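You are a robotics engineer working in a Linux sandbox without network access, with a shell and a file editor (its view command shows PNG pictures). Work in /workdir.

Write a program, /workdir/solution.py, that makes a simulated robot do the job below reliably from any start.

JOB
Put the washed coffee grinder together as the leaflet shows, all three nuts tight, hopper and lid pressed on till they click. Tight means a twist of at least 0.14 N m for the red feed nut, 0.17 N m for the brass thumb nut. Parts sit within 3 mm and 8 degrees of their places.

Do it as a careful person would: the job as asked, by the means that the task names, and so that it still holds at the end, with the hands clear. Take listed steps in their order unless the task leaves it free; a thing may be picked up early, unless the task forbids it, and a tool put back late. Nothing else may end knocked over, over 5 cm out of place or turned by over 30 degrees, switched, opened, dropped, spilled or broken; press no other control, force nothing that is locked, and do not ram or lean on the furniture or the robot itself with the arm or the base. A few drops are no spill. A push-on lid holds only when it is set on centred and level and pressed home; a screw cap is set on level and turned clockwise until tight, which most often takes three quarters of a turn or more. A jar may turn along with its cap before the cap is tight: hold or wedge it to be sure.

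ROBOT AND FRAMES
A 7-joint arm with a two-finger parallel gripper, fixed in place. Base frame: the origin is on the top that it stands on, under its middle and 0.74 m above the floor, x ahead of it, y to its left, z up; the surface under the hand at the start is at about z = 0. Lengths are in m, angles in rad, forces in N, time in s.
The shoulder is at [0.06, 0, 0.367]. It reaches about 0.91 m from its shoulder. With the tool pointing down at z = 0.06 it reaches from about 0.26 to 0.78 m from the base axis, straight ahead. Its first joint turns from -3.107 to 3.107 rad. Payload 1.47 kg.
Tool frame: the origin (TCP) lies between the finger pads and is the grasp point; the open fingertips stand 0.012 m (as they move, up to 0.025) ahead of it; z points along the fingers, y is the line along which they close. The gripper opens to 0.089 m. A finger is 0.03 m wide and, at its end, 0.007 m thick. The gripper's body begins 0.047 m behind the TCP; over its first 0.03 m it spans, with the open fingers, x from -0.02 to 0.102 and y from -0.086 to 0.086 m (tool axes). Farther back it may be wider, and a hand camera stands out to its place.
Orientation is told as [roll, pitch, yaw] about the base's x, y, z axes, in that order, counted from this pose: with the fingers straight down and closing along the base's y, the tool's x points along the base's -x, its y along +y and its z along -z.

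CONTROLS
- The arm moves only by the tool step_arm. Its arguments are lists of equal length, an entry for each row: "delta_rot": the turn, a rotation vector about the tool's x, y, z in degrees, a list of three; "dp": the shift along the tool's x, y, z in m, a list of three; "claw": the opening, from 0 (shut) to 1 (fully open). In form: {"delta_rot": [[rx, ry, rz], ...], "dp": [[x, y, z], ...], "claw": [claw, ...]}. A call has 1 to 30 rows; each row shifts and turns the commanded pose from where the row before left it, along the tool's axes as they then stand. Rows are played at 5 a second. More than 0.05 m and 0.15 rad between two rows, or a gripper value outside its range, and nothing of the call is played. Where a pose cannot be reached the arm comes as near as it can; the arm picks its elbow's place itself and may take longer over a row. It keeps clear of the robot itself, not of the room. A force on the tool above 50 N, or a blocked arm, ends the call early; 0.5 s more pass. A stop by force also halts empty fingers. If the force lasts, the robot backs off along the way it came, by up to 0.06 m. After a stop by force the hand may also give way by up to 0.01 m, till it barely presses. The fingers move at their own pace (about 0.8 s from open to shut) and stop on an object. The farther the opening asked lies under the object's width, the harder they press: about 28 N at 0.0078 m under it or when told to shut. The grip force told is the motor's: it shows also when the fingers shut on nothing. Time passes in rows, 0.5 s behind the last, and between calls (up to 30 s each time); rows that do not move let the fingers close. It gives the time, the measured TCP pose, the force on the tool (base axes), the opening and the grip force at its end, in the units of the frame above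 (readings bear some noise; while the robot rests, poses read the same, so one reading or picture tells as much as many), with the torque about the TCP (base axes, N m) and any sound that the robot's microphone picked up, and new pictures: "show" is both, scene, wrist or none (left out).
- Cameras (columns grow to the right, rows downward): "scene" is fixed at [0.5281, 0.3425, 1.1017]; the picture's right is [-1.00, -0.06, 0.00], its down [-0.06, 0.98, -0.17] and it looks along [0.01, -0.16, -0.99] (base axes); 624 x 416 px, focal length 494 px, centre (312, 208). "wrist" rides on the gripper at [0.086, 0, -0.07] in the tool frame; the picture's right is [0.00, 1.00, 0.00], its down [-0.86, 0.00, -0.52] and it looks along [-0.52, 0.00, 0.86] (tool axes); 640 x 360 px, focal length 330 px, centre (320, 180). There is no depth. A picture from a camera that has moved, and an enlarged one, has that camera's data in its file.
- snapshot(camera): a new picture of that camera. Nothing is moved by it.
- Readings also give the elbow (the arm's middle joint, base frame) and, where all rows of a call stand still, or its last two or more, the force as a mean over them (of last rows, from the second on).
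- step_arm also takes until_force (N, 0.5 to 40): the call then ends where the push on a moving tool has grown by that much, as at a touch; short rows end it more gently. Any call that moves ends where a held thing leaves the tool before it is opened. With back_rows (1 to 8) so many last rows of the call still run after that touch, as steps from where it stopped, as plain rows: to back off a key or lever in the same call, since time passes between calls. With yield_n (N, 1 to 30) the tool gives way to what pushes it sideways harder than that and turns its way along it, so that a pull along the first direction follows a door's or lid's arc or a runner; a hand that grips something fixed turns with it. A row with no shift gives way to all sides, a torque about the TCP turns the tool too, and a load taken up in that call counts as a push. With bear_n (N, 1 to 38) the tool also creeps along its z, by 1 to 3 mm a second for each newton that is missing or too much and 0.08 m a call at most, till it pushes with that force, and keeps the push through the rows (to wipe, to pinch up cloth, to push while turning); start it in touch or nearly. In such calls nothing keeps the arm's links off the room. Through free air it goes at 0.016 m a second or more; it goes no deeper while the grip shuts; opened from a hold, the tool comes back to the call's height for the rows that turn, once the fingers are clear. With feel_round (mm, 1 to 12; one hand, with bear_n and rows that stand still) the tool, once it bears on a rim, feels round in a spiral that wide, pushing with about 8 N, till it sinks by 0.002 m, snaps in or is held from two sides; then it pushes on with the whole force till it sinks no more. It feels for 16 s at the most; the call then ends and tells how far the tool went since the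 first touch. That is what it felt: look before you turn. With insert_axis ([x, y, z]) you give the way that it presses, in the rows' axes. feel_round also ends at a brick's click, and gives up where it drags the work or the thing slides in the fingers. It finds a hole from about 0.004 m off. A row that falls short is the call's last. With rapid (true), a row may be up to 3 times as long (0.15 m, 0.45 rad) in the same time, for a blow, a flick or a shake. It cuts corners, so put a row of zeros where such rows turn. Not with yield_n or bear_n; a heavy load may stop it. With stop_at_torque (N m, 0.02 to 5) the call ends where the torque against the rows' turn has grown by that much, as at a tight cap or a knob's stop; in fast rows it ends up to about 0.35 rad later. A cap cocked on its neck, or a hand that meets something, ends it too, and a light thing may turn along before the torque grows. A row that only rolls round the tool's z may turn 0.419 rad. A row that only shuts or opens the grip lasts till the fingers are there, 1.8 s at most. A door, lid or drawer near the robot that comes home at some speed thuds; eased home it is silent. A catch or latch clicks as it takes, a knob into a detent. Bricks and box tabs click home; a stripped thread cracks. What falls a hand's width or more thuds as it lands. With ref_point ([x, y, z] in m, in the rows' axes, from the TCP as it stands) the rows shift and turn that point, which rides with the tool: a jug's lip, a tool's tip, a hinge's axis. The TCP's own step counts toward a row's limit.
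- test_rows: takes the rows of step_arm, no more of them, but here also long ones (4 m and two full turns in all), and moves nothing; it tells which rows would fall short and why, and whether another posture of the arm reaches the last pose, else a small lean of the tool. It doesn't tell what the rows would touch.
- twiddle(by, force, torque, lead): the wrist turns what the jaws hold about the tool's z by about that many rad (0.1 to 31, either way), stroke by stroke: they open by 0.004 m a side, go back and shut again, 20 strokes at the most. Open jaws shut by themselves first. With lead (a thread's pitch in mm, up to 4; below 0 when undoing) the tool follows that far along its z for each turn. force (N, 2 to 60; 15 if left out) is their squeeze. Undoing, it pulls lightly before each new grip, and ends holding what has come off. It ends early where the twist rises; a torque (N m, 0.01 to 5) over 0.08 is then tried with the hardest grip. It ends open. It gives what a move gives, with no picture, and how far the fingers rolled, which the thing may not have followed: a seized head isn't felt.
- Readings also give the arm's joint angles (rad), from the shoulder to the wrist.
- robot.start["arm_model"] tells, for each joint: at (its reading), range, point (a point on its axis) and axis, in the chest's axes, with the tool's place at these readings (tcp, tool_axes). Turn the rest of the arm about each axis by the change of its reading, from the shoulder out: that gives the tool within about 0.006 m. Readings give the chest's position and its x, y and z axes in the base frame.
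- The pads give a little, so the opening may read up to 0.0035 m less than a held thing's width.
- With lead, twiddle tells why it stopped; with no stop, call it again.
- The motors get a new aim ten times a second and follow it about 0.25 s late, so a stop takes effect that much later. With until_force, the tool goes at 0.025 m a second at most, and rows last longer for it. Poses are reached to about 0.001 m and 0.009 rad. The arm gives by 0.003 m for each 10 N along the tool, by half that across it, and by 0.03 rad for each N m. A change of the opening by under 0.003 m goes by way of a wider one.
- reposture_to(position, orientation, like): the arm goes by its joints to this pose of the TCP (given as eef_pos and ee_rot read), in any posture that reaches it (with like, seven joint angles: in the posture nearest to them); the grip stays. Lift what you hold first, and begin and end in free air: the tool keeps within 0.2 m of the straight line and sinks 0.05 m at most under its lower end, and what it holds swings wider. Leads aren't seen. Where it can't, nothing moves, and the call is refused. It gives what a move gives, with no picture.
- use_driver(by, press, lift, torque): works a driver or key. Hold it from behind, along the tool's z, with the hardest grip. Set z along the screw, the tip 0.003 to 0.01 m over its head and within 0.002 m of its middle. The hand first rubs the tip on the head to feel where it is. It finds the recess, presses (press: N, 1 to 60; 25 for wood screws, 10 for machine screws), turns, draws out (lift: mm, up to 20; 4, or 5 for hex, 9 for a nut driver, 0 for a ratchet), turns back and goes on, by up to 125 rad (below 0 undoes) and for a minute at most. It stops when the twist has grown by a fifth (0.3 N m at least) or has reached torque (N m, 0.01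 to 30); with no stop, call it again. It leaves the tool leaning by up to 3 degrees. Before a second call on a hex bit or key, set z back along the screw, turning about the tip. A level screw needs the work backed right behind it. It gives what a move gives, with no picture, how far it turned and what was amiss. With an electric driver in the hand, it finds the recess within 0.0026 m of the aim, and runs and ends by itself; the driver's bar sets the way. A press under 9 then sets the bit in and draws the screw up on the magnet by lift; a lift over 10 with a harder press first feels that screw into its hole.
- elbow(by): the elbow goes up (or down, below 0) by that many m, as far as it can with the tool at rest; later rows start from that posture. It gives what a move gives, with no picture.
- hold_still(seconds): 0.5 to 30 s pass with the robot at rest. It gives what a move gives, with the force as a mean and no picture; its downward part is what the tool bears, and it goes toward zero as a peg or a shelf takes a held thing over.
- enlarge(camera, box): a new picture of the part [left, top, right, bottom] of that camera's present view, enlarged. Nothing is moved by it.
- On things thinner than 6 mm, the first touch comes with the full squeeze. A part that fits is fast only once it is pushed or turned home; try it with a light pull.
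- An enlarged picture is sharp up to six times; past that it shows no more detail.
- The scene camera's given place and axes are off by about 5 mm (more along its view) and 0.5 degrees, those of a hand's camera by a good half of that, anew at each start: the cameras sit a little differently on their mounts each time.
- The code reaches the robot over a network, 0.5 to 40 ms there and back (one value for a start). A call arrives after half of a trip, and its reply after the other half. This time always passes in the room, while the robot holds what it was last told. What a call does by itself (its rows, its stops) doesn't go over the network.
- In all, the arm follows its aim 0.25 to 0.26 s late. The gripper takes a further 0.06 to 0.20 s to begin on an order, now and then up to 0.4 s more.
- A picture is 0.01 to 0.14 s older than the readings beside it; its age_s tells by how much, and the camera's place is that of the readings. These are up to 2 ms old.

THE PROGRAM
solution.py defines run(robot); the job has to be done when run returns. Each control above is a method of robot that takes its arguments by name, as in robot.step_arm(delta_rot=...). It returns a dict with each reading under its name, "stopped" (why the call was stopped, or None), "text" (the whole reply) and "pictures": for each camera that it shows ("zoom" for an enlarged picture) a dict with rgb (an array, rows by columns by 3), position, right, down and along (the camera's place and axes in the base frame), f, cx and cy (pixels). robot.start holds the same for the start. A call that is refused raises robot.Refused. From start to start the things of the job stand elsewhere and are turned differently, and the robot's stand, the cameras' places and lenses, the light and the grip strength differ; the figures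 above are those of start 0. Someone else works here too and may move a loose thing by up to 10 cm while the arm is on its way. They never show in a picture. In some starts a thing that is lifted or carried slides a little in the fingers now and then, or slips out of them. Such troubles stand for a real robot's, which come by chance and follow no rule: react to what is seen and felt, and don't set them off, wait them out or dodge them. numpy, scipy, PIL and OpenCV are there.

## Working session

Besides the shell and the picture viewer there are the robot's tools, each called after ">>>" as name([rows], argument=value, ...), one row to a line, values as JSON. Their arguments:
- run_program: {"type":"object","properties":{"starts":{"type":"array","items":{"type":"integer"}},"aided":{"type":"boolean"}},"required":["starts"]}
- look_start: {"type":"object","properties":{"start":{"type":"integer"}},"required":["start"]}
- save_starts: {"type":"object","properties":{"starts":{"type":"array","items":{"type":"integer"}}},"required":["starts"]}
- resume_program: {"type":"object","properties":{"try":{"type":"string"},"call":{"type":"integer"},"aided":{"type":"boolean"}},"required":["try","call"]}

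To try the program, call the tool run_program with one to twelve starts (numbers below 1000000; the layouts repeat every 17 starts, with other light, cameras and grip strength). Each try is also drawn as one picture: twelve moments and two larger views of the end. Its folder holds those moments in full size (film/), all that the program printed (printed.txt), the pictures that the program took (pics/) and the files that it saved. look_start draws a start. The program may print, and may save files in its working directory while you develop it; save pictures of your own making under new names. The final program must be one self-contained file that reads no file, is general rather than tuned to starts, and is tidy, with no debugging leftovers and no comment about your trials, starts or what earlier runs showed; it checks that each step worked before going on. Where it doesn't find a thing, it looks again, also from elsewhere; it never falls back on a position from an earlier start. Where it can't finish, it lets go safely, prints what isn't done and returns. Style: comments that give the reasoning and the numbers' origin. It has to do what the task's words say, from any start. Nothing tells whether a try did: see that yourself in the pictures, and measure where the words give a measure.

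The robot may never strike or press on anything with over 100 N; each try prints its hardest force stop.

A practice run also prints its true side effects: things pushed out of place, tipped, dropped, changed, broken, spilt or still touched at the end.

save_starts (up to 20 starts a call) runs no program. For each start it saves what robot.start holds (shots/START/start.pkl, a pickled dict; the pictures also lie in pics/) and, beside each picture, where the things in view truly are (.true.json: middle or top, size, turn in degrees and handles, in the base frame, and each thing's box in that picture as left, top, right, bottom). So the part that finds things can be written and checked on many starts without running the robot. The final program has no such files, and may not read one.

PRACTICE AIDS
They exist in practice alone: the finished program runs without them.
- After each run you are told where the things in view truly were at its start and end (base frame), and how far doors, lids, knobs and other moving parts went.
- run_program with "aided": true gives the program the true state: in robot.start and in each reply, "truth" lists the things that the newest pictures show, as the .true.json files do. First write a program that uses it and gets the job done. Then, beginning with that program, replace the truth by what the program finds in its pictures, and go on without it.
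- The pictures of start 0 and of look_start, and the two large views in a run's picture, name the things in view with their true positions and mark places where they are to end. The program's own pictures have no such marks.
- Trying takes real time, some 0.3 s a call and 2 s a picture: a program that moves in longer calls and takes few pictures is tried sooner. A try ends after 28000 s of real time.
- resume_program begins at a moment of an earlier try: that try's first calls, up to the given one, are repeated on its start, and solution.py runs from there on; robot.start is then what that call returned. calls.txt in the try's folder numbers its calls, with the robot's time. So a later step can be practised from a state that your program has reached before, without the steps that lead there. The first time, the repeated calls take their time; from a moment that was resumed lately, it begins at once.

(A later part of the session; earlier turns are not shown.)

```bash
cd /workdir && cat src/e_sight.py src/g_scan.py src/h_eyes.py
```

```text
# --------------------------------------------------------------- pictures

class Picture:
    """Pixels, and the pose of the camera (x right, y down, z along) that took them."""

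    def __init__(self, rgb, camera, f, centre):
        self.rgb, self.camera, self.f, self.centre = rgb, camera, f, np.array(centre)
        self.size = np.array(rgb.shape[1::-1])
        self.in_front = []  # (shape, pose) of the fingers, where they are in view
        # The root evens out the grain between dark and bright parts.
        self.smooth = cv2.GaussianBlur(16 * np.sqrt(rgb.astype(np.float32) + 4), (0, 0), 0.7)

    @classmethod
    def of(cls, shot):
        u, _, vt = np.linalg.svd(np.array([shot["right"], shot["down"], shot["along"]]).T)
        return cls(shot["rgb"], pose(shot["position"], u @ vt), shot["f"],
                   (shot["cx"] - 0.5, shot["cy"] - 0.5))

    @property
    def eye(self):
        return self.camera[:3, 3]

    def pixels(self, points):
        p = apply(inv(self.camera), points)
        return self.centre + self.f * p[..., :2] / np.maximum(p[..., 2:], 1e-3)

    def rays(self, uv):
        """Lines of sight, in the camera's axes."""
        uv = (np.asarray(uv) - self.centre) / self.f
        return np.concatenate([uv, np.ones_like(uv[..., :1])], -1)

    def on_level(self, uv, z=0.0):
        rays = self.rays(uv) @ self.camera[:3, :3].T
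        return self.eye + rays * (z - self.eye[2]) / np.minimum(rays[..., 2:], -1e-3)

    def shows(self, uv, border=3):
        return ((uv > border) & (uv < self.size - 1 - border)).all(-1)

    def silhouette(self, shape, T, corner=(0, 0), size=None):
        """A mask of the shape, for the whole picture or a window of it."""
        mask = np.zeros((self.size if size is None else size)[::-1], np.uint8)
        for lump in shape.lumps:
            corners = np.round(self.pixels(apply(T, lump)) - corner).astype(np.int32)
            cv2.fillConvexPoly(mask, cv2.convexHull(corners), 1)
        return mask

    def nearest_edges(self, uv, across, reach):
        """For each pixel, how far across the best colour step lies, and its strength."""
        t = np.arange(-reach - 1, reach + 1.01, 0.5)
        profile = 0
        for aside in (-1.5, 0, 1.5):
            xy = (uv + aside * across[:, ::-1] * [1, -1])[:, None] + t[:, None] * across[:, None]
            profile += cv2.remap(self.smooth, xy.astype(np.float32), None, cv2.INTER_LINEAR,
                                 borderMode=cv2.BORDER_REPLICATE) / 3
        step, t = np.linalg.norm(profile[:, 2:] - profile[:, :-2], axis=2), t[2:-2]
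        before, here, after = step[:, :-2], step[:, 1:-1], step[:, 2:]
        # Among clear steps the nearer one wins.
        worth = np.minimum(here, 30) * np.exp(-(t / reach) ** 2) * (here >= before) * (here > after)
        pick = np.arange(len(uv)), worth.argmax(1)
        a, b, c = before[pick], here[pick], after[pick]
        offset = t[pick[1]] + 0.25 * (a - c) / np.minimum(a - 2 * b + c, -1e-6)
        found = worth[pick] > 0
        return np.where(found, offset, 0), np.where(found, b, 0)

    def trace(self, T, edges):
        """For edges of a thing at T: the places, pixels and pixel directions
        of those in view."""
        points = apply(T, edges[0])
        uv = self.pixels(points)
        tangent = self.pixels(points + 0.1 * MM * edges[1] @ T[:3, :3].T) - uv
        length = np.linalg.norm(tangent, axis=1)
        keep = self.shows(uv)
        keep &= length > 0.1 * length[keep].max(initial=0)  # not those seen end on
        return points[keep], uv[keep], tangent[keep] / length[keep, None]


def unblocked_edges(shape, T, eye, blockers):
    points, along = shape.edges(apply(inv(T), eye))
    keep = np.ones(len(points), bool)
    for other, place in blockers:
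        keep &= ~other.hides(apply(inv(place) @ T, points), apply(inv(place), eye))
    return points[keep], along[keep]


def nudge(p):
    return pose(p[:3], rot(p[3:]))


def fit(shape, T, pictures, give, frame=None, blockers=(), reach=1.5 * MM, camera_give=None):
    """Moves the shape till its edges lie on those in the pictures.

    give is how far T may be off: three shifts and three turns, in the axes of
    frame. With camera_give the cameras are corrected too, all alike. Returns
    the pose, the share of its edges that were found, and the cameras' nudge."""
    frame = pose(T[:3, 3]) if frame is None else frame
    give = np.maximum(np.r_[give, np.zeros(6) if camera_give is None else camera_give], 1e-7)
    p, place = np.zeros(12), T
    models = [unblocked_edges(shape, T, picture.eye, [*blockers, *picture.in_front])
              for picture in pictures]
    for span in reach * np.array([1, 0.7, 0.5, 0.3, 0.3]):
        rows, seen = [], 0
        for picture, edges in zip(pictures, models):
            # Nudging the camera is the same as nudging the scene the other way.
            camera = picture.camera
            back = camera @ inv(nudge(p[6:])) @ inv(camera)
            points, uv, tangent = picture.trace(back @ place, edges)
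            if len(points) < 12:
                continue
            pixel = norm(points.mean(0) - picture.eye) / picture.f
            across = tangent[:, ::-1] * [1, -1]
            offset, strength = picture.nearest_edges(uv, across, max(span / pixel, 1.5))
            # Each edge found fixes a plane through the eye that the point must lie in.
            target = uv + offset[:, None] * across
            normal = np.cross(picture.rays(target), picture.rays(target + tangent))
            normal /= np.linalg.norm(normal, axis=1, keepdims=True)
            local = apply(inv(camera), points)
            in_frame = apply(inv(frame), points)
            normal_f = normal @ (inv(frame) @ camera)[:3, :3].T
            J = np.hstack([normal_f, np.cross(in_frame, normal_f),
                           -normal, -np.cross(local, normal)])
            # Neighbouring points err alike: a picture counts as some 30 points,
            # each good to 0.08 mm or a quarter of a pixel.
            weight = np.clip(strength / 20, 0, 1) * (strength > 4) * 30 / len(points)
            rows.append(np.c_[J, (normal * local).sum(1), weight / max(0.08 * MM, pixel / 4) ** 2,
                              np.full(len(J), max(span / 3, 0.15 * MM, pixel / 2))])
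            seen += len(points)
        if not rows:
            return T, 0.0, np.eye(4)
        rows = np.vstack(rows)
        J, (miss, weight, scale), step = rows[:, :12] * give, rows[:, 12:].T, np.zeros(12)
        for _ in range(6):
            w = weight / (1 + ((miss + J @ step) / scale) ** 2) ** 2
            step = -np.linalg.solve(J.T @ (J * w[:, None]) + np.eye(12),
                                    J.T @ (w * miss) + p / give)
        p += step * give
        place = frame @ nudge(p[:6]) @ inv(frame) @ T
    found = (weight > 0) & (np.abs(miss + J @ step) < 2 * scale)
    return place, found.sum() / seen, nudge(p[6:])


# ---------------------------------------------------------------- finding

def blur(image, sigma):
    return cv2.GaussianBlur(image.astype(np.float32), (0, 0), sigma)


def disc(radius):
    return cv2.getStructuringElement(cv2.MORPH_ELLIPSE, (2 * radius + 1,) * 2)


def table_colour(tint):
    """The table is the big blue thing: its log colour, and the pixels like it."""
    blue, bright = tint[..., 2] - tint[..., 0], tint.mean(-1)
    bluish = (blue > 0.17) & (bright > np.log(55))
    if bluish.mean() < 0.02:
        raise Trouble("no table in the picture")
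    colour = np.median(tint[bluish], axis=0)
    like = (np.abs(blue - colour[2] + colour[0]) < 0.22) & (np.abs(bright - colour.mean()) < 0.55)
    return colour, like & (blue > 0.1)


class TopView(Picture):
    """A picture redrawn as if its camera looked straight down, with a
    millimetre of the table to each pixel, and what is bare table in it."""
    WAYS = 8  # edge directions told apart
    MARGIN = 40  # the farthest that a search slides, in pixels

    def __init__(self, source):
        _, like = table_colour(np.log(blur(source.rgb, 1) + 10))
        like = cv2.morphologyEx(like.astype(np.uint8), cv2.MORPH_OPEN, disc(3))
        ground = source.on_level(np.argwhere(like)[::7, ::-1])[:, :2]
        lo = np.maximum(ground.min(0) - 0.04, [-0.4, -1.0])
        hi = np.minimum(ground.max(0) + 0.04, [1.05, 1.0])
        if (hi - lo).min() < 0.05:
            raise Trouble("no table in the picture")
        x, y = np.meshgrid(np.arange(lo[0], hi[0], MM), np.arange(hi[1], lo[1], -MM))
        uv = source.pixels(np.dstack([x, y, 0 * x])).astype(np.float32)
        rgb = cv2.remap(source.rgb, uv, None, cv2.INTER_LINEAR, borderMode=cv2.BORDER_REPLICATE)
        eye = source.eye
        super().__init__(rgb, pose(eye, HAND_DOWN), eye[2] / MM,
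                         ((eye[0] - lo[0]) / MM, (hi[1] - eye[1]) / MM))
        self.source, self.valid = source, source.shows(uv, 1)
        for shape, T in source.in_front:
            self.valid &= cv2.remap(source.silhouette(shape, T), uv, None, cv2.INTER_NEAREST) == 0
        self.find_edges()
        self.find_table()

    def find_edges(self):
        dx, dy = (cv2.Sobel(self.smooth, cv2.CV_32F, *d) / 8 for d in ((1, 0), (0, 1)))
        xx, yy, xy = (dx * dx).sum(2), (dy * dy).sum(2), (dx * dy).sum(2)
        self.slope = np.sqrt(xx + yy)
        across = np.arctan2(2 * xy, xx - yy) / 2
        ridge = self.slope >= 0.97 * blur(self.slope, 1.2)
        strength = np.clip((self.slope - 1.5) / 4, 0, 1) * ridge * self.valid
        self.edge_maps = np.stack([
            (100 * blur(strength * (np.abs(wrap(across - k * np.pi / self.WAYS, np.pi)) < 0.4),
                        0.6)).astype(np.uint8) for k in range(self.WAYS)])
        self.edge_maps = np.pad(self.edge_maps, [(0,), (self.MARGIN,), (self.MARGIN,)])

    def find_table(self):
        tint = np.log(blur(self.rgb, 0.8) + 10)
        _, like = table_colour(np.where(self.valid[..., None], tint, 0))
        like &= self.valid & (self.slope < 4)
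        # The light varies over the table, so compare with the table close by.
        small = cv2.resize(np.dstack([tint * like[..., None], like]), None, fx=0.125, fy=0.125,
                           interpolation=cv2.INTER_AREA)
        small = blur(small, 3) + 0.01 * blur(small, 15) + 1e-6 * small.mean((0, 1))
        self.tint = tint - cv2.resize(small[..., :3] / small[..., 3:], tuple(self.size))
        bright = self.tint.mean(2)
        hue = np.linalg.norm(self.tint - bright[..., None], axis=2)
        bare = like & (hue < 0.1) & (bright > -0.35) & (bright < 0.25)
        self.bare = cv2.morphologyEx(bare.astype(np.uint8), cv2.MORPH_OPEN, disc(2)) > 0
        # The table is the hull of its large bare patches.
        _, label, stats, _ = cv2.connectedComponentsWithStats(self.bare.astype(np.uint8))
        area = np.r_[0, stats[1:, cv2.CC_STAT_AREA]]
        self.table = np.zeros(bare.shape, np.uint8)
        if area.max() > 0:
            hull = cv2.convexHull(cv2.findNonZero((area > area.max() / 8)[label].astype(np.uint8)))
            cv2.fillConvexPoly(self.table, hull, 1)
        self.table = (self.table > 0) & self.valid
        # Rings show the table through their middle; 50 mm across at the most.
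        self.covered = self.table & (area < 2200)[label]

    def spots(self):
        """Middles and radii of the round patches that cover the table and
        have some bare table round them, largest first."""
        depth = cv2.distanceTransform(self.covered.astype(np.uint8), cv2.DIST_L2, 5)
        peaks = np.argwhere((depth >= cv2.dilate(depth, disc(4))) & (depth > 5) & (depth < 95))
        circle = np.c_[np.cos(np.arange(0, WHOLE, 0.1)), np.sin(np.arange(0, WHOLE, 0.1))]
        found = []
        for v, u in sorted(peaks.tolist(), key=lambda p: -depth[p[0], p[1]]):
            ring = np.clip((u, v) + (1.3 * depth[v, u] + 10) * circle, 0, self.size - 1).astype(int)
            if (self.bare[ring[:, 1], ring[:, 0]].mean() > 0.15
                    and all(np.hypot(u - a, v - b) > 0.8 * r for a, b, r in found)):
                found.append((u, v, depth[v, u]))
        return found

    def slide(self, shape, T, reach):
        """The best shift of up to reach pixels for the shape's edges, and its worth."""
        points, uv, tangent = self.trace(T, shape.sketch(apply(inv(T), self.eye)))
        if len(uv) < 12:
            return 0.0, T
        way = np.round(np.arctan2(tangent[:, 0], -tangent[:, 1]) * self.WAYS / np.pi).astype(int)
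        windows = np.lib.stride_tricks.sliding_window_view(
            self.edge_maps, (2 * reach + 1,) * 2, axis=(1, 2))
        u, v = (np.round(uv).astype(int) + self.MARGIN - reach).T
        worth = windows[way % self.WAYS, v, u].sum(0, dtype=np.uint16) / len(uv)
        row, col = np.unravel_index(worth.argmax(), worth.shape)
        lifted = 1 - points[:, 2].mean() / self.eye[2]  # what is nearer the eye moves faster
        return worth.max() / 100, shifted(T, np.array([col - reach, reach - row, 0]) * MM * lifted)

    def outline(self, shape, T):
        """A window of the picture and the shape's silhouette in it."""
        uv = self.pixels(apply(T, shape.points))
        lo = np.clip(uv.min(0) - 11, 0, self.size - 1).astype(int)
        hi = np.clip(uv.max(0) + 11, lo + 1, self.size).astype(int)
        return np.s_[lo[1]:hi[1], lo[0]:hi[0]], self.silhouette(shape, T, lo, hi - lo)

    def judge(self, shape, T, hue):
        """From 0 to 1: how well the silhouette is covered, how bare a band
        round it is, and how near the hue inside is to the given one."""
        window, mask = self.outline(shape, T)
        band = cv2.dilate(mask, disc(9)) > cv2.dilate(mask, disc(4))
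        inside = (mask > 0) & ~self.bare[window]
        if not inside.any() or not band.any():
            return 0.0
        table = self.table[window]
        covered = (self.covered[window] | ~table)[mask > 0].mean()
        bare = (self.bare[window] + 0.6 * ~table)[band].mean()
        red, green, blue = np.median(self.tint[window][inside], axis=0)
        off = np.abs(np.array([red - blue, red - green]) - hue) / (0.3 * hue + [0.15, 0.07])
        # Glare bleaches metal, so a wrong hue counts for a third at the most.
        return covered ** 2 * min(bare / 0.7, 1) ** 0.5 * (1 - np.clip(off.max() - 1, 0, 1) / 3)

    def try_kind(self, kind, rest, u, v):
        """How well the kind, resting that way, explains the spot, and in which pose."""
        shape = kind.shape
        weight = apply(rest, shape.weight)
        middle = self.on_level((u, v), weight[2])
        period = kind.period if abs(rest[2, 2]) > 0.99 else WHOLE
        yaws = np.arange(0, period + 1e-6, np.clip(3 * MM / shape.radius, 0.05, 0.2))
        reach = int(4 + 0.55 * min(kind.core / MM, 45))
        rest = shifted(rest, -weight * [1, 1, 0])
        worth, T = max((self.slide(shape, flat(*middle[:2], yaw) @ rest, reach) for yaw in yaws),
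                       key=lambda tried: tried[0])
        if worth < 0.25:
            return 0.0, T
        give = [3 * MM, 3 * MM, 0, 0, 0, 0.1 * (period > 0)]
        T, share, _ = fit(shape, T, [self.source], give, reach=2 * MM)
        # A thing cut off by the picture's border is no sure find.
        whole = self.source.shows(self.source.pixels(apply(T, shape.points))).mean()
        return share * min(worth / 0.45, 1) * whole * self.judge(shape, T, kind.hue), T

    def claim(self, taken, shape, T):
        """Marks the silhouette as taken, unless it largely is already."""
        window, mask = self.outline(shape, T)
        if not mask.any() or taken[window][mask > 0].mean() > 0.35:
            return False
        taken[window] |= mask > 0
        return True

    def find(self, kinds, known=(), within=None, fallen=False):
        """The things of these kinds, as (score, kind, pose), best first. What
        the known (shape, pose) pairs explain is passed over, and with within =
        (pose, distance) so is all that lies farther from there. Unless they
        may have fallen, the things are taken to stand upright."""
        taken, found = np.zeros(self.bare.shape, bool), []
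        for shape, T in known:
            window, mask = self.outline(shape, T)
            taken[window] |= mask > 0
        sure = taken.copy()
        for u, v, radius in self.spots():
            if sure[v, u] or within and apart(pose(self.on_level((u, v))), within[0]) > within[1]:
                continue
            for kind in kinds:
                if not (0.2 if fallen else 0.5) * kind.core < radius * MM < 1.4 * kind.core + 7 * MM:
                    continue
                for rest in kind.rests if fallen else kind.rests[:1]:
                    score, T = self.try_kind(kind, rest, u, v)
                    if score > 0.42:
                        found.append((score, kind, T))
                    if score > 0.72:
                        self.claim(sure, kind.shape, T)
        found.sort(key=lambda one: -one[0])
        return [one for one in found if self.claim(taken, one[1].shape, one[2])]

    def find_leaflet(self):
        """The leaflet's pose, or None. Any long straight side of a large patch
        may be its lower edge."""
        contours, _ = cv2.findContours(self.covered.astype(np.uint8), cv2.RETR_LIST,
                                       cv2.CHAIN_APPROX_SIMPLE)
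        tried = []
        for contour in contours:
            if cv2.contourArea(contour) < 15000:
                continue
            corners = self.on_level(cv2.approxPolyDP(contour, 5, True)[:, 0].astype(float))
            for a, b in zip(corners, np.roll(corners, 1, 0)):
                if norm(b - a) < 0.08:
                    continue
                yaws = np.arctan2(*(b - a)[1::-1]) + np.arange(-0.04, 0.041, 0.01)
                for (end, turn, side), yaw in itertools.product(
                        [(a, 0, 1), (b, 0, -1), (a, HALF, -1), (b, HALF, 1)], yaws):
                    T = flat(*end[:2], yaw + turn) @ flat(side * 0.21, 0.0965)
                    tried.append(self.slide(LEAFLET, T, 15))
        best = 0.4, None
        for _, T in sorted(tried, key=lambda one: -one[0])[:12]:
            T, share, _ = fit(LEAFLET, T, [self], [0.01, 0.01, 0, 0, 0, 0.03], reach=8 * MM)
            window, mask = self.outline(LEAFLET, T)
            face = (mask > 0) & self.table[window]
            pale = (self.tint[window].mean(2) > -0.3) & ~self.bare[window]
            if face.sum() > 12000:
                best = max(best, (share * pale[face].mean(), T), key=lambda one: one[0])
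        return best[1]


# ---------------------------------------------------------------- cameras

class Eyes:
    """Takes pictures. The hand camera's place is taken from the tool's pose and
    a mount that gets corrected, since the one told is some mm off."""

    def __init__(self, robot, arm):
        self.robot, self.arm = robot, arm
        self.wide = Picture.of(robot.start["pictures"]["wrist"])
        self.told = self.mount = inv(arm.tool) @ self.wide.camera
        self.scene_error = np.zeros(3)

    def hand_view(self, points=None):
        """A picture from the hand, enlarged to the points if any are given."""
        self.arm.rest()
        if points is None:
            shot = self.robot.snapshot(camera="wrist")["pictures"]["wrist"]
        else:
            self.wide.camera, size = self.arm.tool @ self.mount, self.wide.size
            uv = self.wide.pixels(points)
            half = size * np.clip(((np.ptp(uv, axis=0) + 30) / size).max(), 0.2, 0.98) / 2
            middle = np.clip((uv.min(0) + uv.max(0)) / 2, half, size - half)
            frame = np.r_[middle - half, middle + half].tolist()
            shot = self.robot.enlarge(camera="wrist", box=frame)["pictures"]["zoom"]
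        picture = Picture.of(shot)
        # The camera's axes are told more finely than the tool's angles.
        picture.tool = pose(self.arm.tool[:3, 3], (picture.camera @ inv(self.told))[:3, :3])
        picture.camera = picture.tool @ self.mount
        picture.in_front = fingers(picture.tool, self.arm.width)
        return picture

    def scene_view(self):
        """The scene picture, pieced together from enlarged ninths of it."""
        whole = Picture.of(self.robot.snapshot(camera="scene")["pictures"]["scene"])
        width, height = whole.size
        rgb = cv2.resize(whole.rgb, (3 * width, 3 * height), interpolation=cv2.INTER_CUBIC)
        _, table = table_colour(np.log(blur(rgb, 2) + 10))
        for i, j in itertools.product(range(3), repeat=2):
            window = np.s_[j * height:(j + 1) * height, i * width:(i + 1) * width]
            if table[window].mean() > 0.04:
                frame = (np.array([i, j, i + 1, j + 1]) / 3 * [width, height, width, height])
                shot = self.robot.enlarge(camera="scene", box=frame.tolist())["pictures"]["zoom"]
                tile = cv2.resize(shot["rgb"], (width, height))
                # Each ninth has an exposure of its own.
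                gain = np.median(((rgb[window] + 1.0) / (tile + 1.0))[table[window]], axis=0)
                rgb[window] = np.clip(tile * gain, 0, 255)
        return Picture(rgb, shifted(whole.camera, -self.scene_error), 3 * whole.f,
                       3 * whole.centre + 1)
```

```bash
cd /workdir && cat src/i_job.py
```

```text
# -------------------------------------------------------------- workplace

HIGH = 0.37  # a TCP height that clears the leaflet with any part in hand
SURE = 0.55  # share of edges found: 0.7 or more if a part is there, under 0.4 if not


class Thing:
    """A part at a pose. One that is in doubt may lie quite another way."""

    def __init__(self, kind, T, grip=None, doubt=False):
        self.kind, self.pose, self.grip, self.doubt = kind, T, grip, doubt

    def points(self):
        return apply(self.pose, self.kind.shape.points)

    def on_table(self):
        """Whether it stands upright on the table."""
        return stands(self.pose) and self.pose[2, 3] < 0.01

    def balls(self):
        return np.pad(self.points()[::3], [(0, 0), (0, 1)])


def best_fit(shape, guesses, pictures, give, **options):
    """The pose and the share of found edges for the guess that fits best."""
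    return max((fit(shape, T, pictures, give, **options)[:2] for T in guesses),
               key=lambda result: result[1])


class Workplace:
    """Knows what stands where, and moves the hand among it."""

    def __init__(self, robot):
        self.arm = Arm(robot)
        self.eyes = Eyes(robot, self.arm)
        self.leaflet = self.base = None
        self.loose, self.fitted = [], []  # the poses of fitted parts are on the base
        self.held = None  # its pose is in the tool frame
        self.lost = {}  # for a kind of which a part went astray: where that was
        self.ground = np.zeros((0, 3))  # points well inside the table

    # ---- moving

    def grinder(self):
        if self.base is None:
            return []
        return [(BASE, self.base)] + [(t.kind.shape, self.base @ t.pose) for t in self.fitted]

    def standing(self, *but):
        things = [(t.kind.shape, t.pose) for t in self.loose if t not in but]
        return things + self.grinder() + [(LEAFLET, self.leaflet)] * (self.leaflet is not None)

    def blocks(self, *but):
        return STAND + [b for shape, T in self.standing(*but) for b in blocks_of(shape, T)]

    def reaches(self, path):
        """Whether the arm can follow the poses, with its forearm and wrist clear
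        of everything. They are some 50 mm in radius, and the elbow may swing."""
        q, forearms = None, []
        for T in path:
            q = self.arm.chain.solve(T, q)
            if q is None or abs(stance(T)[3]) > MAX_TWIST + 0.3:
                return False
            joints = self.arm.chain.forward(q)[1]
            forearms.append(np.linspace(joints[3], joints[5], 6))
        forearms = np.vstack(forearms)
        return forearms[:, 2].min() > 0.08 and all(
            block.distance(forearms).min() > 0.08 for block in self.blocks()[len(STAND):])

    def route(self, goal):
        """Up, round and down, no higher than it takes to pass 20 mm clear."""
        start, blocks = self.arm.aim, self.blocks()[len(STAND):] + [CLUTTER]
        balls = hand_balls(max(self.arm.width, self.arm.opening * (self.held is None)))
        if self.held:
            balls = np.vstack([balls, self.held.balls()])
        if self.base is not None:
            # The base may have been moved by 0.1 m too; its studs are cleared by 8 mm.
            blocks.append(Block(self.base, (-0.17, -0.11, 0), (0.17, 0.11, BASE.height - 0.012)))
        # Closer than 10 mm to the stand only where the way begins or ends as close.
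        least = min(clearance([start, goal], balls, STAND) - 2 * MM, 0.01)
        lowest = HIGH if self.leaflet is None else min(start[2, 3], goal[2, 3])
        for z in np.r_[np.arange(lowest, HIGH, 0.015), HIGH]:
            up, over = (at_height(T, max(z, T[2, 3])) for T in (start, goal))
            across = arc(up, over)
            if (clearance([up] + across, balls, blocks) > 0.02
                    and clearance(across, balls, STAND) > least):
                # Rows that stand still keep the lagging arm from cutting corners.
                path = straight(start, up) + [up] + across + [over] + straight(over, goal)
                if self.reaches(path):
                    return path
        return None

    def can_go(self, goal, *then):
        route = self.route(goal)
        return route is not None and self.arm.can_play(route + list(then))

    def go(self, goal):
        arm = self.arm
        path = straight(arm.aim, goal) if close(arm.aim, goal, 0.012, 0.1) else self.route(goal)
        if path is None:
            raise Trouble("there is no clear way for the hand")
        if not arm.play(path):
            raise Trouble("the hand did not get there: %s" % (arm.stopped or "it fell short"))
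        if not close(arm.aim, arm.tool, 1.5 * MM, 0.012):
            arm.aim = arm.tool  # touches shift the robot's own aim a little; follow it

    def unfold(self):
        """Brings the arm into its elbow-up posture, high over the table."""
        arm = self.arm
        arm.move(at_height(arm.aim, max(HIGH, arm.aim[2, 3])))
        goal = from_stance([stance(arm.aim)[0], 0.31, HIGH, 0, 0, 0])
        angles = Rotation.from_matrix(goal[:3, :3] @ ZERO_TURN).as_euler("xyz")
        arm.special("reposture_to", position=goal[:3, 3].tolist(), orientation=angles.tolist(),
                    like=arm.chain.solve(goal).tolist())

    def view_pose(self, target, distance, twist, lean):
        """A tool pose from which the hand camera looks at the target, or None."""
        T = hand(target, stance(pose(target, HAND_DOWN))[0] + twist, lean)
        camera = T @ self.eyes.mount
        T = shifted(T, target - camera[:3, 3] - distance * camera[:3, 2])
        if self.reaches([T]) and clearance([T], hand_balls(FULL_WIDTH), self.blocks()) > 0.022:
            return T
        return None

    def viewpoints(self, target, distance):
        """Takes the hand camera to one side of the target after another, some 25
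        degrees apart at least. The steepest view comes first."""
        taken = []
        for farther, lean, twist in itertools.product(
                (0, 0.08), (0.3, 0, 0.6, 0.9, -0.3, 1.2), (0, 1.5, -1.5, 0.8, -0.8, 2.2, -2.2)):
            goal = self.view_pose(target, distance + farther, twist, lean)
            if goal is None:
                continue
            along, eye = (goal @ self.eyes.mount)[:3, 2:].T
            hidden = any(shape.hides(apply(inv(T), [target]), apply(inv(T), eye))[0]
                         for shape, T in self.standing() if shape in (BASE, LEAFLET))
            if not hidden and all(along @ other < 0.9 for other in taken) and self.can_go(goal):
                taken.append(along)
                self.go(goal)
                yield

    def close_ups(self, target, radius, count=2):
        """Pictures of all within that radius of the target, from different sides."""
        around = target + radius * np.vstack([np.eye(3), -np.eye(3)])
        sides = itertools.islice(self.viewpoints(target, 0.19 + radius / 2), count)
        return [self.eyes.hand_view(around) for _ in sides]

    def views(self, around):
        """Pictures of the table from both cameras, spreading out from that point.
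        The arm hides another part of it from the scene camera each time."""
        left = [p for p in self.ground if 0.25 < norm(p[:2] - SHOULDER[:2]) < 0.75]
        point, distance = around * [1, 1, 0] + 0.01 * UP, 0.3
        while point is not None:
            for _ in itertools.islice(self.viewpoints(point, distance), 2 if distance < 0.4 else 1):
                yield self.eyes.hand_view()
                yield self.eyes.scene_view()
            point, distance = min(left, key=lambda p: norm((p - around)[:2]), default=None), 0.47
            left = [p for p in left if norm(p - point) > 0.2]

    # ---- looking

    def take_in(self, picture, within=None, sought=None):
        """Notes what the picture shows of the things that stand on the table.
        New ones of the sought kind are left to the caller."""
        view = TopView(picture)
        if self.leaflet is None:
            self.leaflet = view.find_leaflet()
        done = [t.kind for t in self.fitted + [self.held] if t]
        kinds = [k for k in STEPS if done.count(k) < len(k.seats)]
        upright = [t for t in self.loose if t.on_table()]
        seen = []
        for score, kind, T in view.find(kinds + [GRINDER] * (self.base is None),
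                                        self.standing(*upright), within):
            if kind is GRINDER:
                self.base = T if self.base is None else self.base
                continue
            others = sorted((t for t in upright if t.kind is kind and t not in seen),
                            key=lambda t: apart(t.pose, T))
            if others and apart(others[0].pose, T) < 0.02:
                thing = others[0]
            elif ([t.kind for t in self.loose] + done).count(kind) < len(kind.seats):
                if kind is sought:
                    continue
                thing = Thing(kind, T, doubt=kind in self.lost)
                self.loose.append(thing)
            elif others and score > 0.7 and apart(others[0].pose, T) < 0.13:
                thing = others[0]  # someone has moved it
            else:
                continue
            thing.pose = T
            seen.append(thing)
        return view

    def survey(self):
        view = self.take_in(self.eyes.scene_view())
        inner = cv2.erode(view.table.astype(np.uint8), np.ones((141, 141), np.uint8), borderValue=0)
        self.ground = view.on_level(np.argwhere(inner[::20, ::20])[:, ::-1] * 20.0)
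        views = self.views(self.arm.tool[:3, 3])
        parts = sum(len(kind.seats) for kind in STEPS)
        while self.base is None or self.leaflet is None or len(self.loose) < parts:
            picture = next(views, None)
            if picture is None:
                break  # parts are looked for again when their turn comes
            self.take_in(picture)
        if self.base is None or self.leaflet is None:
            raise Trouble("the base and the leaflet are not both to be seen")

    def find_base(self):
        """Finds the base in the hand camera's view, roughly."""
        for _ in itertools.islice(self.viewpoints(self.base[:3, 3] + 0.15 * UP, 0.3), 3):
            found = TopView(self.eyes.hand_view()).find([GRINDER], within=(self.base, 0.2))
            if found:
                self.base = found[0][2]
                return
        raise Trouble("the base is not to be seen near where it was")

    def calibrate(self):
        """Looks at the base from several sides. Only the camera's true mount
        makes these views agree, so they fix both that and the base."""
        rough, pictures = self.base, []
        self.find_base()
        for twist, lean in ((0, 0.35), (2.1, 0), (-2.1, 0)):
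            goals = (self.view_pose(apply(self.base, (0, 0, 0.09)), distance, twist, lean)
                     for distance in (0.2, 0.24, 0.28))
            goal = next((T for T in goals if T is not None), None)
            if goal is not None:
                self.go(goal)
                pictures.append(self.eyes.hand_view(apply(self.base, np.vstack(BASE.lumps[1:]))))
                self.fit_mount(pictures, 5 * MM)
        # With the shaft where a held part will be, errors cancel just there.
        for twist in (-2.3, -0.8, 0.8, 2.3):
            goal = hand(apply(self.base, (0, 0, 0.165)), stance(self.base)[0] + twist)
            if clearance([goal], hand_balls(FULL_WIDTH), self.blocks()) > 0.01 and self.can_go(goal):
                self.go(goal)
                pictures.append(self.eyes.hand_view(
                    apply(self.base, np.vstack([BASE.lumps[1], BASE.lumps[4]]))))
                self.fit_mount(pictures, 2.5 * MM)
        if len(pictures) < 4 or self.fit_mount(pictures, 1.5 * MM) < SURE:
            raise Trouble("the views of the base do not agree")
        # All else that the scene camera showed is off by as much as the base was,
        # unless that is more than the camera's error and the base has been moved.
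        error = (rough - self.base)[:3, 3] * (apart(rough, self.base) < 0.03)
        self.eyes.scene_error += error
        self.ground -= error
        self.leaflet = shifted(self.leaflet, -error)
        for thing in self.loose:
            thing.pose = shifted(thing.pose, -error)

    def fit_mount(self, pictures, reach):
        # The mount is told to about 3 mm across the view, 7 along it and 6 mrad.
        self.base, share, change = fit(
            BASE, self.base, pictures, [3 * MM, 3 * MM, 0, 0, 0, 0.03], reach=reach,
            camera_give=[3 * MM, 3 * MM, 7 * MM, 0.006, 0.006, 0.006])
        self.eyes.mount = self.eyes.mount @ change
        for picture in pictures:
            picture.camera = picture.tool @ self.eyes.mount
        return share

    def fit_base(self, pictures):
        """The base's pose and the share of its edges found, past all that is on it."""
        for picture in pictures if self.held else []:
            picture.in_front.append((self.held.kind.shape, picture.tool @ self.held.pose))
        return fit(BASE, self.base, pictures, [3 * MM, 3 * MM, 0, 0, 0, 0.03],
                   blockers=self.grinder()[1:], reach=3 * MM)[:2]

    def base_stayed(self):
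        """Checks from where the hand is that the base has not been moved, and
        measures it anew if it seems so."""
        T, share = self.fit_base([self.eyes.hand_view()])
        if share > SURE and close(T, self.base, 1.5 * MM, 0.02):
            return True
        before = self.base
        self.find_base()
        if close(self.base, before, 4 * MM, 0.06):
            self.base = before
        T, share = self.fit_base(self.close_ups(self.base[:3, 3] + 0.145 * UP, 0.08, 3))
        if share < 0.4:
            raise Trouble("the base cannot be measured")
        self.base = before if close(T, before, 0.7 * MM, 0.008) else T
        return False

    def examine(self, kind, T):
        """Finds out how a part lies that may have fallen, and notes it. Returns
        it, or None if close pictures from two sides do not show it."""
        shape, middle = kind.shape, apply(T, kind.shape.weight)
        pictures, guesses = self.close_ups(middle, shape.radius + 0.035), [T]
        for picture in pictures:
            view = TopView(picture)
            expected = view.pixels(middle)
            u, v = next((spot[:2] for spot in view.spots()
                         if norm(spot[:2] - expected) < 15 + shape.radius / MM / 2), expected)
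            guesses += [view.try_kind(kind, rest, u, v)[1] for rest in kind.rests]
        # It may lean on something, or rest a little otherwise than reckoned.
        T, share = best_fit(shape, guesses, pictures, [3 * MM, 3 * MM, MM, 0.04, 0.04, 0.15],
                            blockers=self.standing(), reach=2.5 * MM)
        if share < SURE:
            return None
        if shape in REVERSIBLE and T[2, 2] < -0.5:
            T = T @ pose((0, 0, shape.height), HAND_DOWN)
        self.loose.append(Thing(kind, flat(*T[:2, 3], yaw_of(T)) if stands(T) else T))
        return self.loose[-1]

    def look_for(self, kind):
        """Finds a part that is not where it was, however it lies."""
        tried = []
        for picture in self.views(self.lost.get(kind, self.arm.tool[:3, 3])):
            view = self.take_in(picture, sought=kind)
            for _, _, T in view.find([kind], self.standing(), fallen=True):
                if all(apart(T, other) > 0.015 for other in tried):
                    tried.append(T)
                    thing = self.examine(kind, T)
                    if thing is not None:
                        return thing
        raise Trouble("the %s is nowhere to be seen" % kind.name)
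```

```bash
cd /workdir && cat src/j_build.py
```

```text
# ----------------------------------------------------------------- taking

HOVER = 0.092  # lifts a part 20 mm over the tallest other one
SPARE, LOOSE = 12 * MM, 6 * MM  # how much wider than a part the fingers take it, and leave it
SQUEEZE = 12 * MM  # asked under its width: the full grip, and a loss shows in the opening
LEANS = np.arange(-7, 12) / 10  # beyond these the hand's casing or its camera meets the table


def grasp_on(thing, grip, way, lean):
    """The tool pose at which the fingers close on the part, and the part as it
    will then lie in them; None if they cannot hold it that way."""
    shape, T = thing.kind.shape, thing.pose
    closing = T[:3, :3] @ [np.sin(way), -np.cos(way), 0]
    if abs(closing[2]) > 0.55:
        return None
    R = hand((0, 0, 0), np.arctan2(closing[1], closing[0]) + QUARTER, lean)[:3, :3]
    # The fingers' lowest edge goes below the spot where the pads bear.
    spot = apply(T, (0, 0, grip.bears))
    floor = apply(T, shape.points)[:, 2].min()
    below = grip.bears - grip.tips if stands(T) else min(8 * MM, spot[2] - floor - 1.5 * MM)
    # Leaning, that edge is a corner, and the spot lies on the pad's diagonal.
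    sine, cosine = abs(np.sin(lean)), np.cos(lean)
    inward = min(15 * MM, below / (sine + cosine)) if lean else 0
    back = (below - inward * sine) / cosine
    on_pad = np.array([np.sign(lean) * (inward - 15 * MM), 0, tip_reach(grip.width) - back])
    grasp = pose(spot - R @ on_pad, R)
    # The pads square the part up as they close.
    square = pose(spot) @ pose(axes=rot(np.cross(closing, R[:, 1]))) @ pose(-spot)
    return grasp, Thing(thing.kind, inv(grasp) @ square @ T, grip)


def hover_over(grasp):
    """Where the hand comes from: along its fingers, but at most 30 degrees aslant."""
    aside = grasp[:3, 2] * [1, 1, 0]
    slant = min(np.arcsin(norm(aside)), 0.5)
    return shifted(grasp, HOVER * (UP - np.tan(slant) * aside / max(norm(aside), 1e-9)))


def in_the_way(held, grasp):
    """Whether some other bit of the part meets the hand as that comes down."""
    points, grip = apply(held.pose, held.kind.shape.points), held.grip
    body = hand_balls(grip.width)
    body = body[body[:, 3] > 12 * MM]
    for share in (0, 0.1, 0.25):
        x, y, z = (points - share * (inv(grasp) @ hover_over(grasp))[:3, 3]).T
        between = (np.abs(x) < 15.5 * MM) & (z < tip_reach(grip.width))
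        # The links close in 45 mm behind the fingertips.
        if (between & ((np.abs(y) > grip.width / 2 + 1.5 * MM) | (z < -0.025))).any():
            return True
    return (np.linalg.norm(points[:, None] - body[:, :3], axis=2) < body[:, 3]).any()


def room_for(grasp, held, blocks):
    """The least gap as the hand comes in, and as it goes out with the part."""
    way = straight(hover_over(grasp), grasp, 0.012)
    gap = clearance(way, hand_balls(held.grip.width + SPARE), blocks)
    if apart(way[0], grasp) < MM:
        return gap  # straight up, the part comes free of whatever it touches
    return min(gap, clearance(way[:-1], held.balls(), blocks) + 2 * MM)


def landings(held):
    """The leans of the hand at which it can set the part on the table, best
    first, as (the tilt in which the part comes to rest, its topple, lean)."""
    shape = held.kind.shape
    axis = held.pose[:3, 2]
    leans = wrap(np.arctan2(axis[0], -axis[2]) + np.arange(-90, 90) * WHOLE / 180)
    ups = np.c_[np.sin(leans), 0 * leans, -np.cos(leans)]
    lowest = (ups @ apply(held.pose, shape.points).T).min(1)
    height = ups @ apply(held.pose, shape.weight) - lowest
    # Let go, it turns about the closing line till its weight is lowest.
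    rest = np.arange(180)
    for _ in range(90):
        beside = (rest[:, None] + [0, -1, 1, -2, 2]) % 180
        rest = beside[np.arange(180), height[beside].argmin(1)]
    tilt = np.arccos(np.clip(ups @ axis, -1, 1))[rest]
    if held.kind.shape in REVERSIBLE:
        tilt = np.minimum(tilt, HALF - tilt)
    balls = hand_balls(held.grip.width + SPARE)
    room = (ups @ balls[:, :3].T - balls[:, 3] - 4 * MM * (balls[:, 3] > 0)).min(1) - lowest
    # Not within 10 degrees of toppling the other way.
    sure = (rest == np.roll(rest, 5)) & (rest == np.roll(rest, -5))
    return sorted((round(tilt[k], 1), abs(wrap(leans[k] - leans[rest[k]])), leans[k])
                  for k in np.flatnonzero(sure & (room > 0.5 * MM) & (np.abs(leans) < 1.25)))


class Handling(Workplace):
    """Takes parts up and sets them down."""

    def best_placing(self, held, seat):
        """Of the turns that the part may have on its seat, the one that leaves
        the hand the most room, as a pose on the base; None if none does."""
        kind, options = held.kind, []
        balls, blocks = hand_balls(held.grip.width + LOOSE), self.blocks()
        for turn in np.arange(0, WHOLE - 1e-6, kind.period or WHOLE / 24):
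            place = seat @ flat(0, 0, turn)
            goal = self.base @ place @ inv(held.pose)
            path = straight(goal, shifted(goal, UP * (kind.entry + 0.025)), 0.015) + [goal]
            gap, twist = clearance(path, balls, blocks), abs(stance(goal)[3])
            if gap > 0.5 * MM and twist < MAX_TWIST:
                options.append((twist * MM - min(gap, 0.008), place, path[-2:]))
        options.sort(key=lambda option: option[0])
        return next((place for _, place, path in options if self.reaches(path)), None)

    def grasps(self, thing, seat, *gone):
        """Grasps that have room, as (tool pose, part in hand, prospect). First
        come those from which the part can go on its seat (prospect -1), then
        those that can set it down most nearly upright (prospect: its tilt then).
        Things named as gone are left out of the reckoning."""
        kind, blocks, ranked = thing.kind, self.blocks(thing, *gone), {}
        upright = stands(thing.pose)
        for (n, grip), lean in itertools.product(enumerate(kind.grips), LEANS):
            for way in grip.ways:
                found = grasp_on(thing, grip, way, lean)
                if found is None or abs(stance(found[0])[3]) > MAX_TWIST:
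                    continue
                if upright:
                    tilt, cost = 0, n + abs(np.sin(way)) * (grip.ways is ASKEW)
                else:
                    tilt, topple, _ = (landings(found[1]) + [(HALF, HALF, 0)])[0]
                    off_level = abs(thing.pose[2, :2] @ [np.sin(way), -np.cos(way)])
                    cost = 4 * topple + 8 * round(off_level, 1)
                cost = round(cost + abs(lean), 1)
                ranked.setdefault((tilt, cost), []).append(found)
                if upright and n == 0 and abs(lean) < 0.65:
                    ranked.setdefault((-1, cost), []).append(found)
        for (prospect, _), group in sorted(ranked.items()):
            options = []
            for grasp, held in group:
                balls = hand_balls(held.grip.width + SPARE)
                body = balls[balls[:, 3] > 0]
                gap = room_for(grasp, held, blocks)
                if gap > 3 * MM and (apply(grasp, body[:, :3])[:, 2] - body[:, 3]).min() > 4 * MM:
                    options.append((abs(stance(grasp)[3]) * MM - min(gap, 0.015), grasp, held))
            for _, grasp, held in sorted(options, key=lambda option: option[0]):
                if (self.reaches([grasp, hover_over(grasp)]) and not in_the_way(held, grasp)
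                        and (prospect >= 0 or self.best_placing(held, seat) is not None)):
                    yield grasp, held, prospect

    def best_grasp(self, thing, seat, *gone):
        for grasp, held, prospect in itertools.islice(self.grasps(thing, seat, *gone), 60):
            if self.can_go(hover_over(grasp), *straight(hover_over(grasp), grasp)):
                return grasp, held, prospect
        return None

    def measure(self, thing):
        """The standing part's pose from a close picture; tells whether it is there."""
        shape, period = thing.kind.shape, thing.kind.period
        pictures = [self.eyes.hand_view(thing.points())]
        give, others = [2 * MM, 2 * MM, 0, 0, 0, 0.15 * (period > 0)], self.standing(thing)
        T = fit(shape, thing.pose, pictures, give, blockers=others, reach=2.5 * MM)[0]
        # A square hole or a lug is too small to be sure of from afar.
        turns = np.arange(0, period, 0.2) if shape in (SWEEPER, CONE, RING_BURR) else [0]
        thing.pose, share = best_fit(shape, [T @ flat(0, 0, turn) for turn in turns], pictures,
                                     give, blockers=others, reach=MM)
        return share > SURE

    def give_up_on(self, thing, why):
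        """Forgets a part's pose, all but where to start looking."""
        self.loose.remove(thing)
        self.lost[thing.kind] = thing.pose[:3, 3]
        raise Trouble(why)

    def approach(self, thing, seat):
        """Brings the hand over the part and checks it there. Returns the grasp
        as best_grasp does, or None if there is no room for one."""
        kind = thing.kind
        for _ in range(5):
            found = self.best_grasp(thing, seat)
            if found is None:
                return None
            grasp, held, prospect = found
            self.arm.opening = held.grip.width + SPARE
            self.go(hover_over(grasp))
            if not thing.on_table():
                return found  # it has just been examined
            before = thing.pose
            self.take_in(self.eyes.hand_view(), within=(before, 0.16))
            if apart(thing.pose, before) > 0.01:
                continue
            if not self.measure(thing):
                self.give_up_on(thing, "it is no longer where it was")
            # The same grasp again, on the part as it really stands.
            turn = wrap(yaw_of(thing.pose) - yaw_of(before), kind.period) if kind.period else 0
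            follows = turn * (held.grip.ways is not ANY_WAY)
            grasp = pose(thing.pose[:3, 3]) @ flat(0, 0, follows) @ pose(-before[:3, 3]) @ grasp
            held.pose = inv(grasp) @ thing.pose
            if (room_for(grasp, held, self.blocks(thing)) > 2 * MM and abs(follows) < 0.15
                    and (prospect >= 0 or self.best_placing(held, seat) is not None)):
                return grasp, held, prospect
        raise Trouble("it keeps turning up elsewhere")

    def pick(self, thing, grasp, held):
        arm, hover = self.arm, hover_over(grasp)
        arm.move(hover)
        if not arm.move(shifted(grasp, 3 * MM * UP), step=5 * MM, until_force=6):
            arm.move(hover, step=0.02)
            self.give_up_on(thing, "the fingers met something on the way down")
        arm.move(grasp)
        arm.settle(grasp)
        held.pose = shifted(held.pose, (inv(arm.tool) @ grasp)[:3, 3] * [1, 0, 1])
        arm.grip(held.grip.width - SQUEEZE)
        if not self.holds(held):
            arm.grip(held.grip.width + SPARE)
            arm.move(hover, step=0.02)
            self.give_up_on(thing, "the fingers did not close on it")
        self.loose.remove(thing)
        self.held = held
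        arm.move(hover, step=0.02)
        self.feel_grip()

    def holds(self, held):
        # The pads give by up to 3.5 mm.
        return -5 * MM < self.arm.width - held.grip.width < 3 * MM

    def feel_grip(self):
        if not self.holds(self.held):
            raise Slipped("the fingers no longer hold it")

    def look_in_hand(self):
        """Measures how the part lies in the fingers; tells whether that worked."""
        held, shape = self.held, self.held.kind.shape
        pictures = [self.eyes.hand_view(apply(self.arm.tool, held.points()))]
        self.feel_grip()
        tool, pads = pictures[0].tool, pose((0, 0, tip_reach(held.grip.width) - 7 * MM))
        give = [1.5 * MM, 0.3 * MM, 0.4 * MM, 0.005, 0.01, 0.05 * (held.kind.period > 0)]
        T, share, _ = fit(shape, tool @ held.pose, pictures, give, tool @ pads)
        if share < 0.65 or not close(T, tool @ held.pose, 1.5 * MM, 0.06):
            # It has slid along the pads or swung between them.
            slides = [tool @ pads @ pose((x * MM, 0, z * MM), rot([0, swing, 0])) @ inv(pads)
                      for x, z, swing in itertools.product((0, -4, 4), (0, 3, 6), (0, -0.15, 0.15))]
            give[2], give[4] = 1.5 * MM, 0.06
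            slid, more = best_fit(shape, [S @ held.pose for S in slides], pictures, give,
                                  frame=tool @ pads, reach=2 * MM)
            slid, more, _ = fit(shape, slid, pictures, give, tool @ pads)
            if more > share + 0.05:
                T, share = slid, more
        if share > 0.5:
            held.pose = inv(tool) @ T
        return share > 0.5

    def release(self, by):
        self.arm.grip(self.held.grip.width + by)
        thing, self.held = self.held, None
        return thing

    def landing_poses(self):
        """Tool poses that set the held part on a free spot, best first, each
        with the part as it then rests, if it does not topple."""
        held, blocks = self.held, self.blocks()
        shape, balls = held.kind.shape, hand_balls(held.grip.width + SPARE)
        room = np.min([b.distance(self.ground + UP * min(0.066, b.frame[2, 3])) for b in blocks], 0)
        room -= shape.radius
        # Best is a roomy spot close by, at a radius where the hand can lean any way.
        radius = np.hypot(*(self.ground - SHOULDER)[:, :2].T)
        cost = (0.15 * np.linalg.norm(self.ground - self.arm.tool[:3, 3], axis=1)
                - np.minimum(room, 0.07) + np.maximum(np.abs(radius - 0.46) - 0.16, 0))
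        spots = []
        for k in np.argsort(cost):
            if room[k] > 0.015 and all(norm(self.ground[k] - other) > 0.05 for other in spots):
                spots.append(self.ground[k])
        options = landings(held)
        for _, topple, lean in options[:1] + options[2::3]:
            for spot, twist in itertools.product(spots[:20], (0, 0.8, -0.8, 1.5, -1.5, 2.2, -2.2)):
                T = hand((0, 0, 0), stance(pose(spot, HAND_DOWN))[0] + twist, lean) @ held.pose
                T = set_on(shape, shifted(T, spot - apply(T, shape.weight)), 0)
                goal = T @ inv(held.pose)
                over = shifted(goal, 0.03 * UP)
                if clearance([goal, over], balls, blocks) > 8 * MM and self.reaches([goal]):
                    yield goal, Thing(held.kind, T) if topple < 0.05 else None

    def set_down(self, seat):
        """Sets the held part down as nearly upright as the hand can, and so that
        the next grasp gets further with it."""
        arm = self.arm
        self.look_in_hand()
        for n, (goal, thing) in enumerate(itertools.islice(self.landing_poses(), 80)):
            if thing is not None and n < 40:
                prospect = next(self.grasps(thing, seat), (0, 0, HALF))[2]
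                if prospect > tilt_of(thing.pose) - 0.3:
                    continue
            if self.can_go(shifted(goal, 0.03 * UP), goal):
                break
        else:
            raise Trouble("there is no free spot to set it on")
        self.go(shifted(goal, 0.03 * UP))
        self.feel_grip()
        arm.lower(goal[2, 3] - 4 * MM, force=4)
        T = arm.tool @ self.held.pose
        kind = self.release(SPARE).kind
        steady = thing is not None and stands(T)
        self.loose.append(Thing(kind, flat(*T[:2, 3], yaw_of(T)) if steady else T, doubt=not steady))
        arm.move(shifted(arm.aim, HOVER * UP), step=0.02)

    def make_room(self, thing, seat):
        """Moves aside the neighbour that keeps the hand from the part."""
        for other in sorted(self.loose, key=lambda t: apart(t.pose, thing.pose))[1:4]:
            if self.best_grasp(thing, seat, other) is not None:
                found = self.approach(other, other.kind.seats[0])
                if found is not None:
                    self.pick(other, *found[:2])
                    return self.set_down(other.kind.seats[0])
        raise Trouble("the hand cannot get at it")

    def fetch(self, kind, seat):
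        """Ends with a part of that kind in a grip that will do for fitting it."""
        for _ in range(8):
            # Of two, the one nearer the base is best taken while the grinder is lower.
            thing = min((t for t in self.loose if t.kind is kind), default=None,
                        key=lambda t: apart(t.pose, self.base)) or self.look_for(kind)
            if thing.doubt:
                self.loose.remove(thing)
                self.lost[kind] = thing.pose[:3, 3]
                self.examine(kind, thing.pose)
                continue
            found = self.approach(thing, seat)
            if found is None:
                self.make_room(thing, seat)
                continue
            grasp, held, prospect = found
            self.pick(thing, grasp, held)
            if prospect < 0:
                return
            self.set_down(seat)
        raise Trouble("no grip on it will do for fitting it")
```

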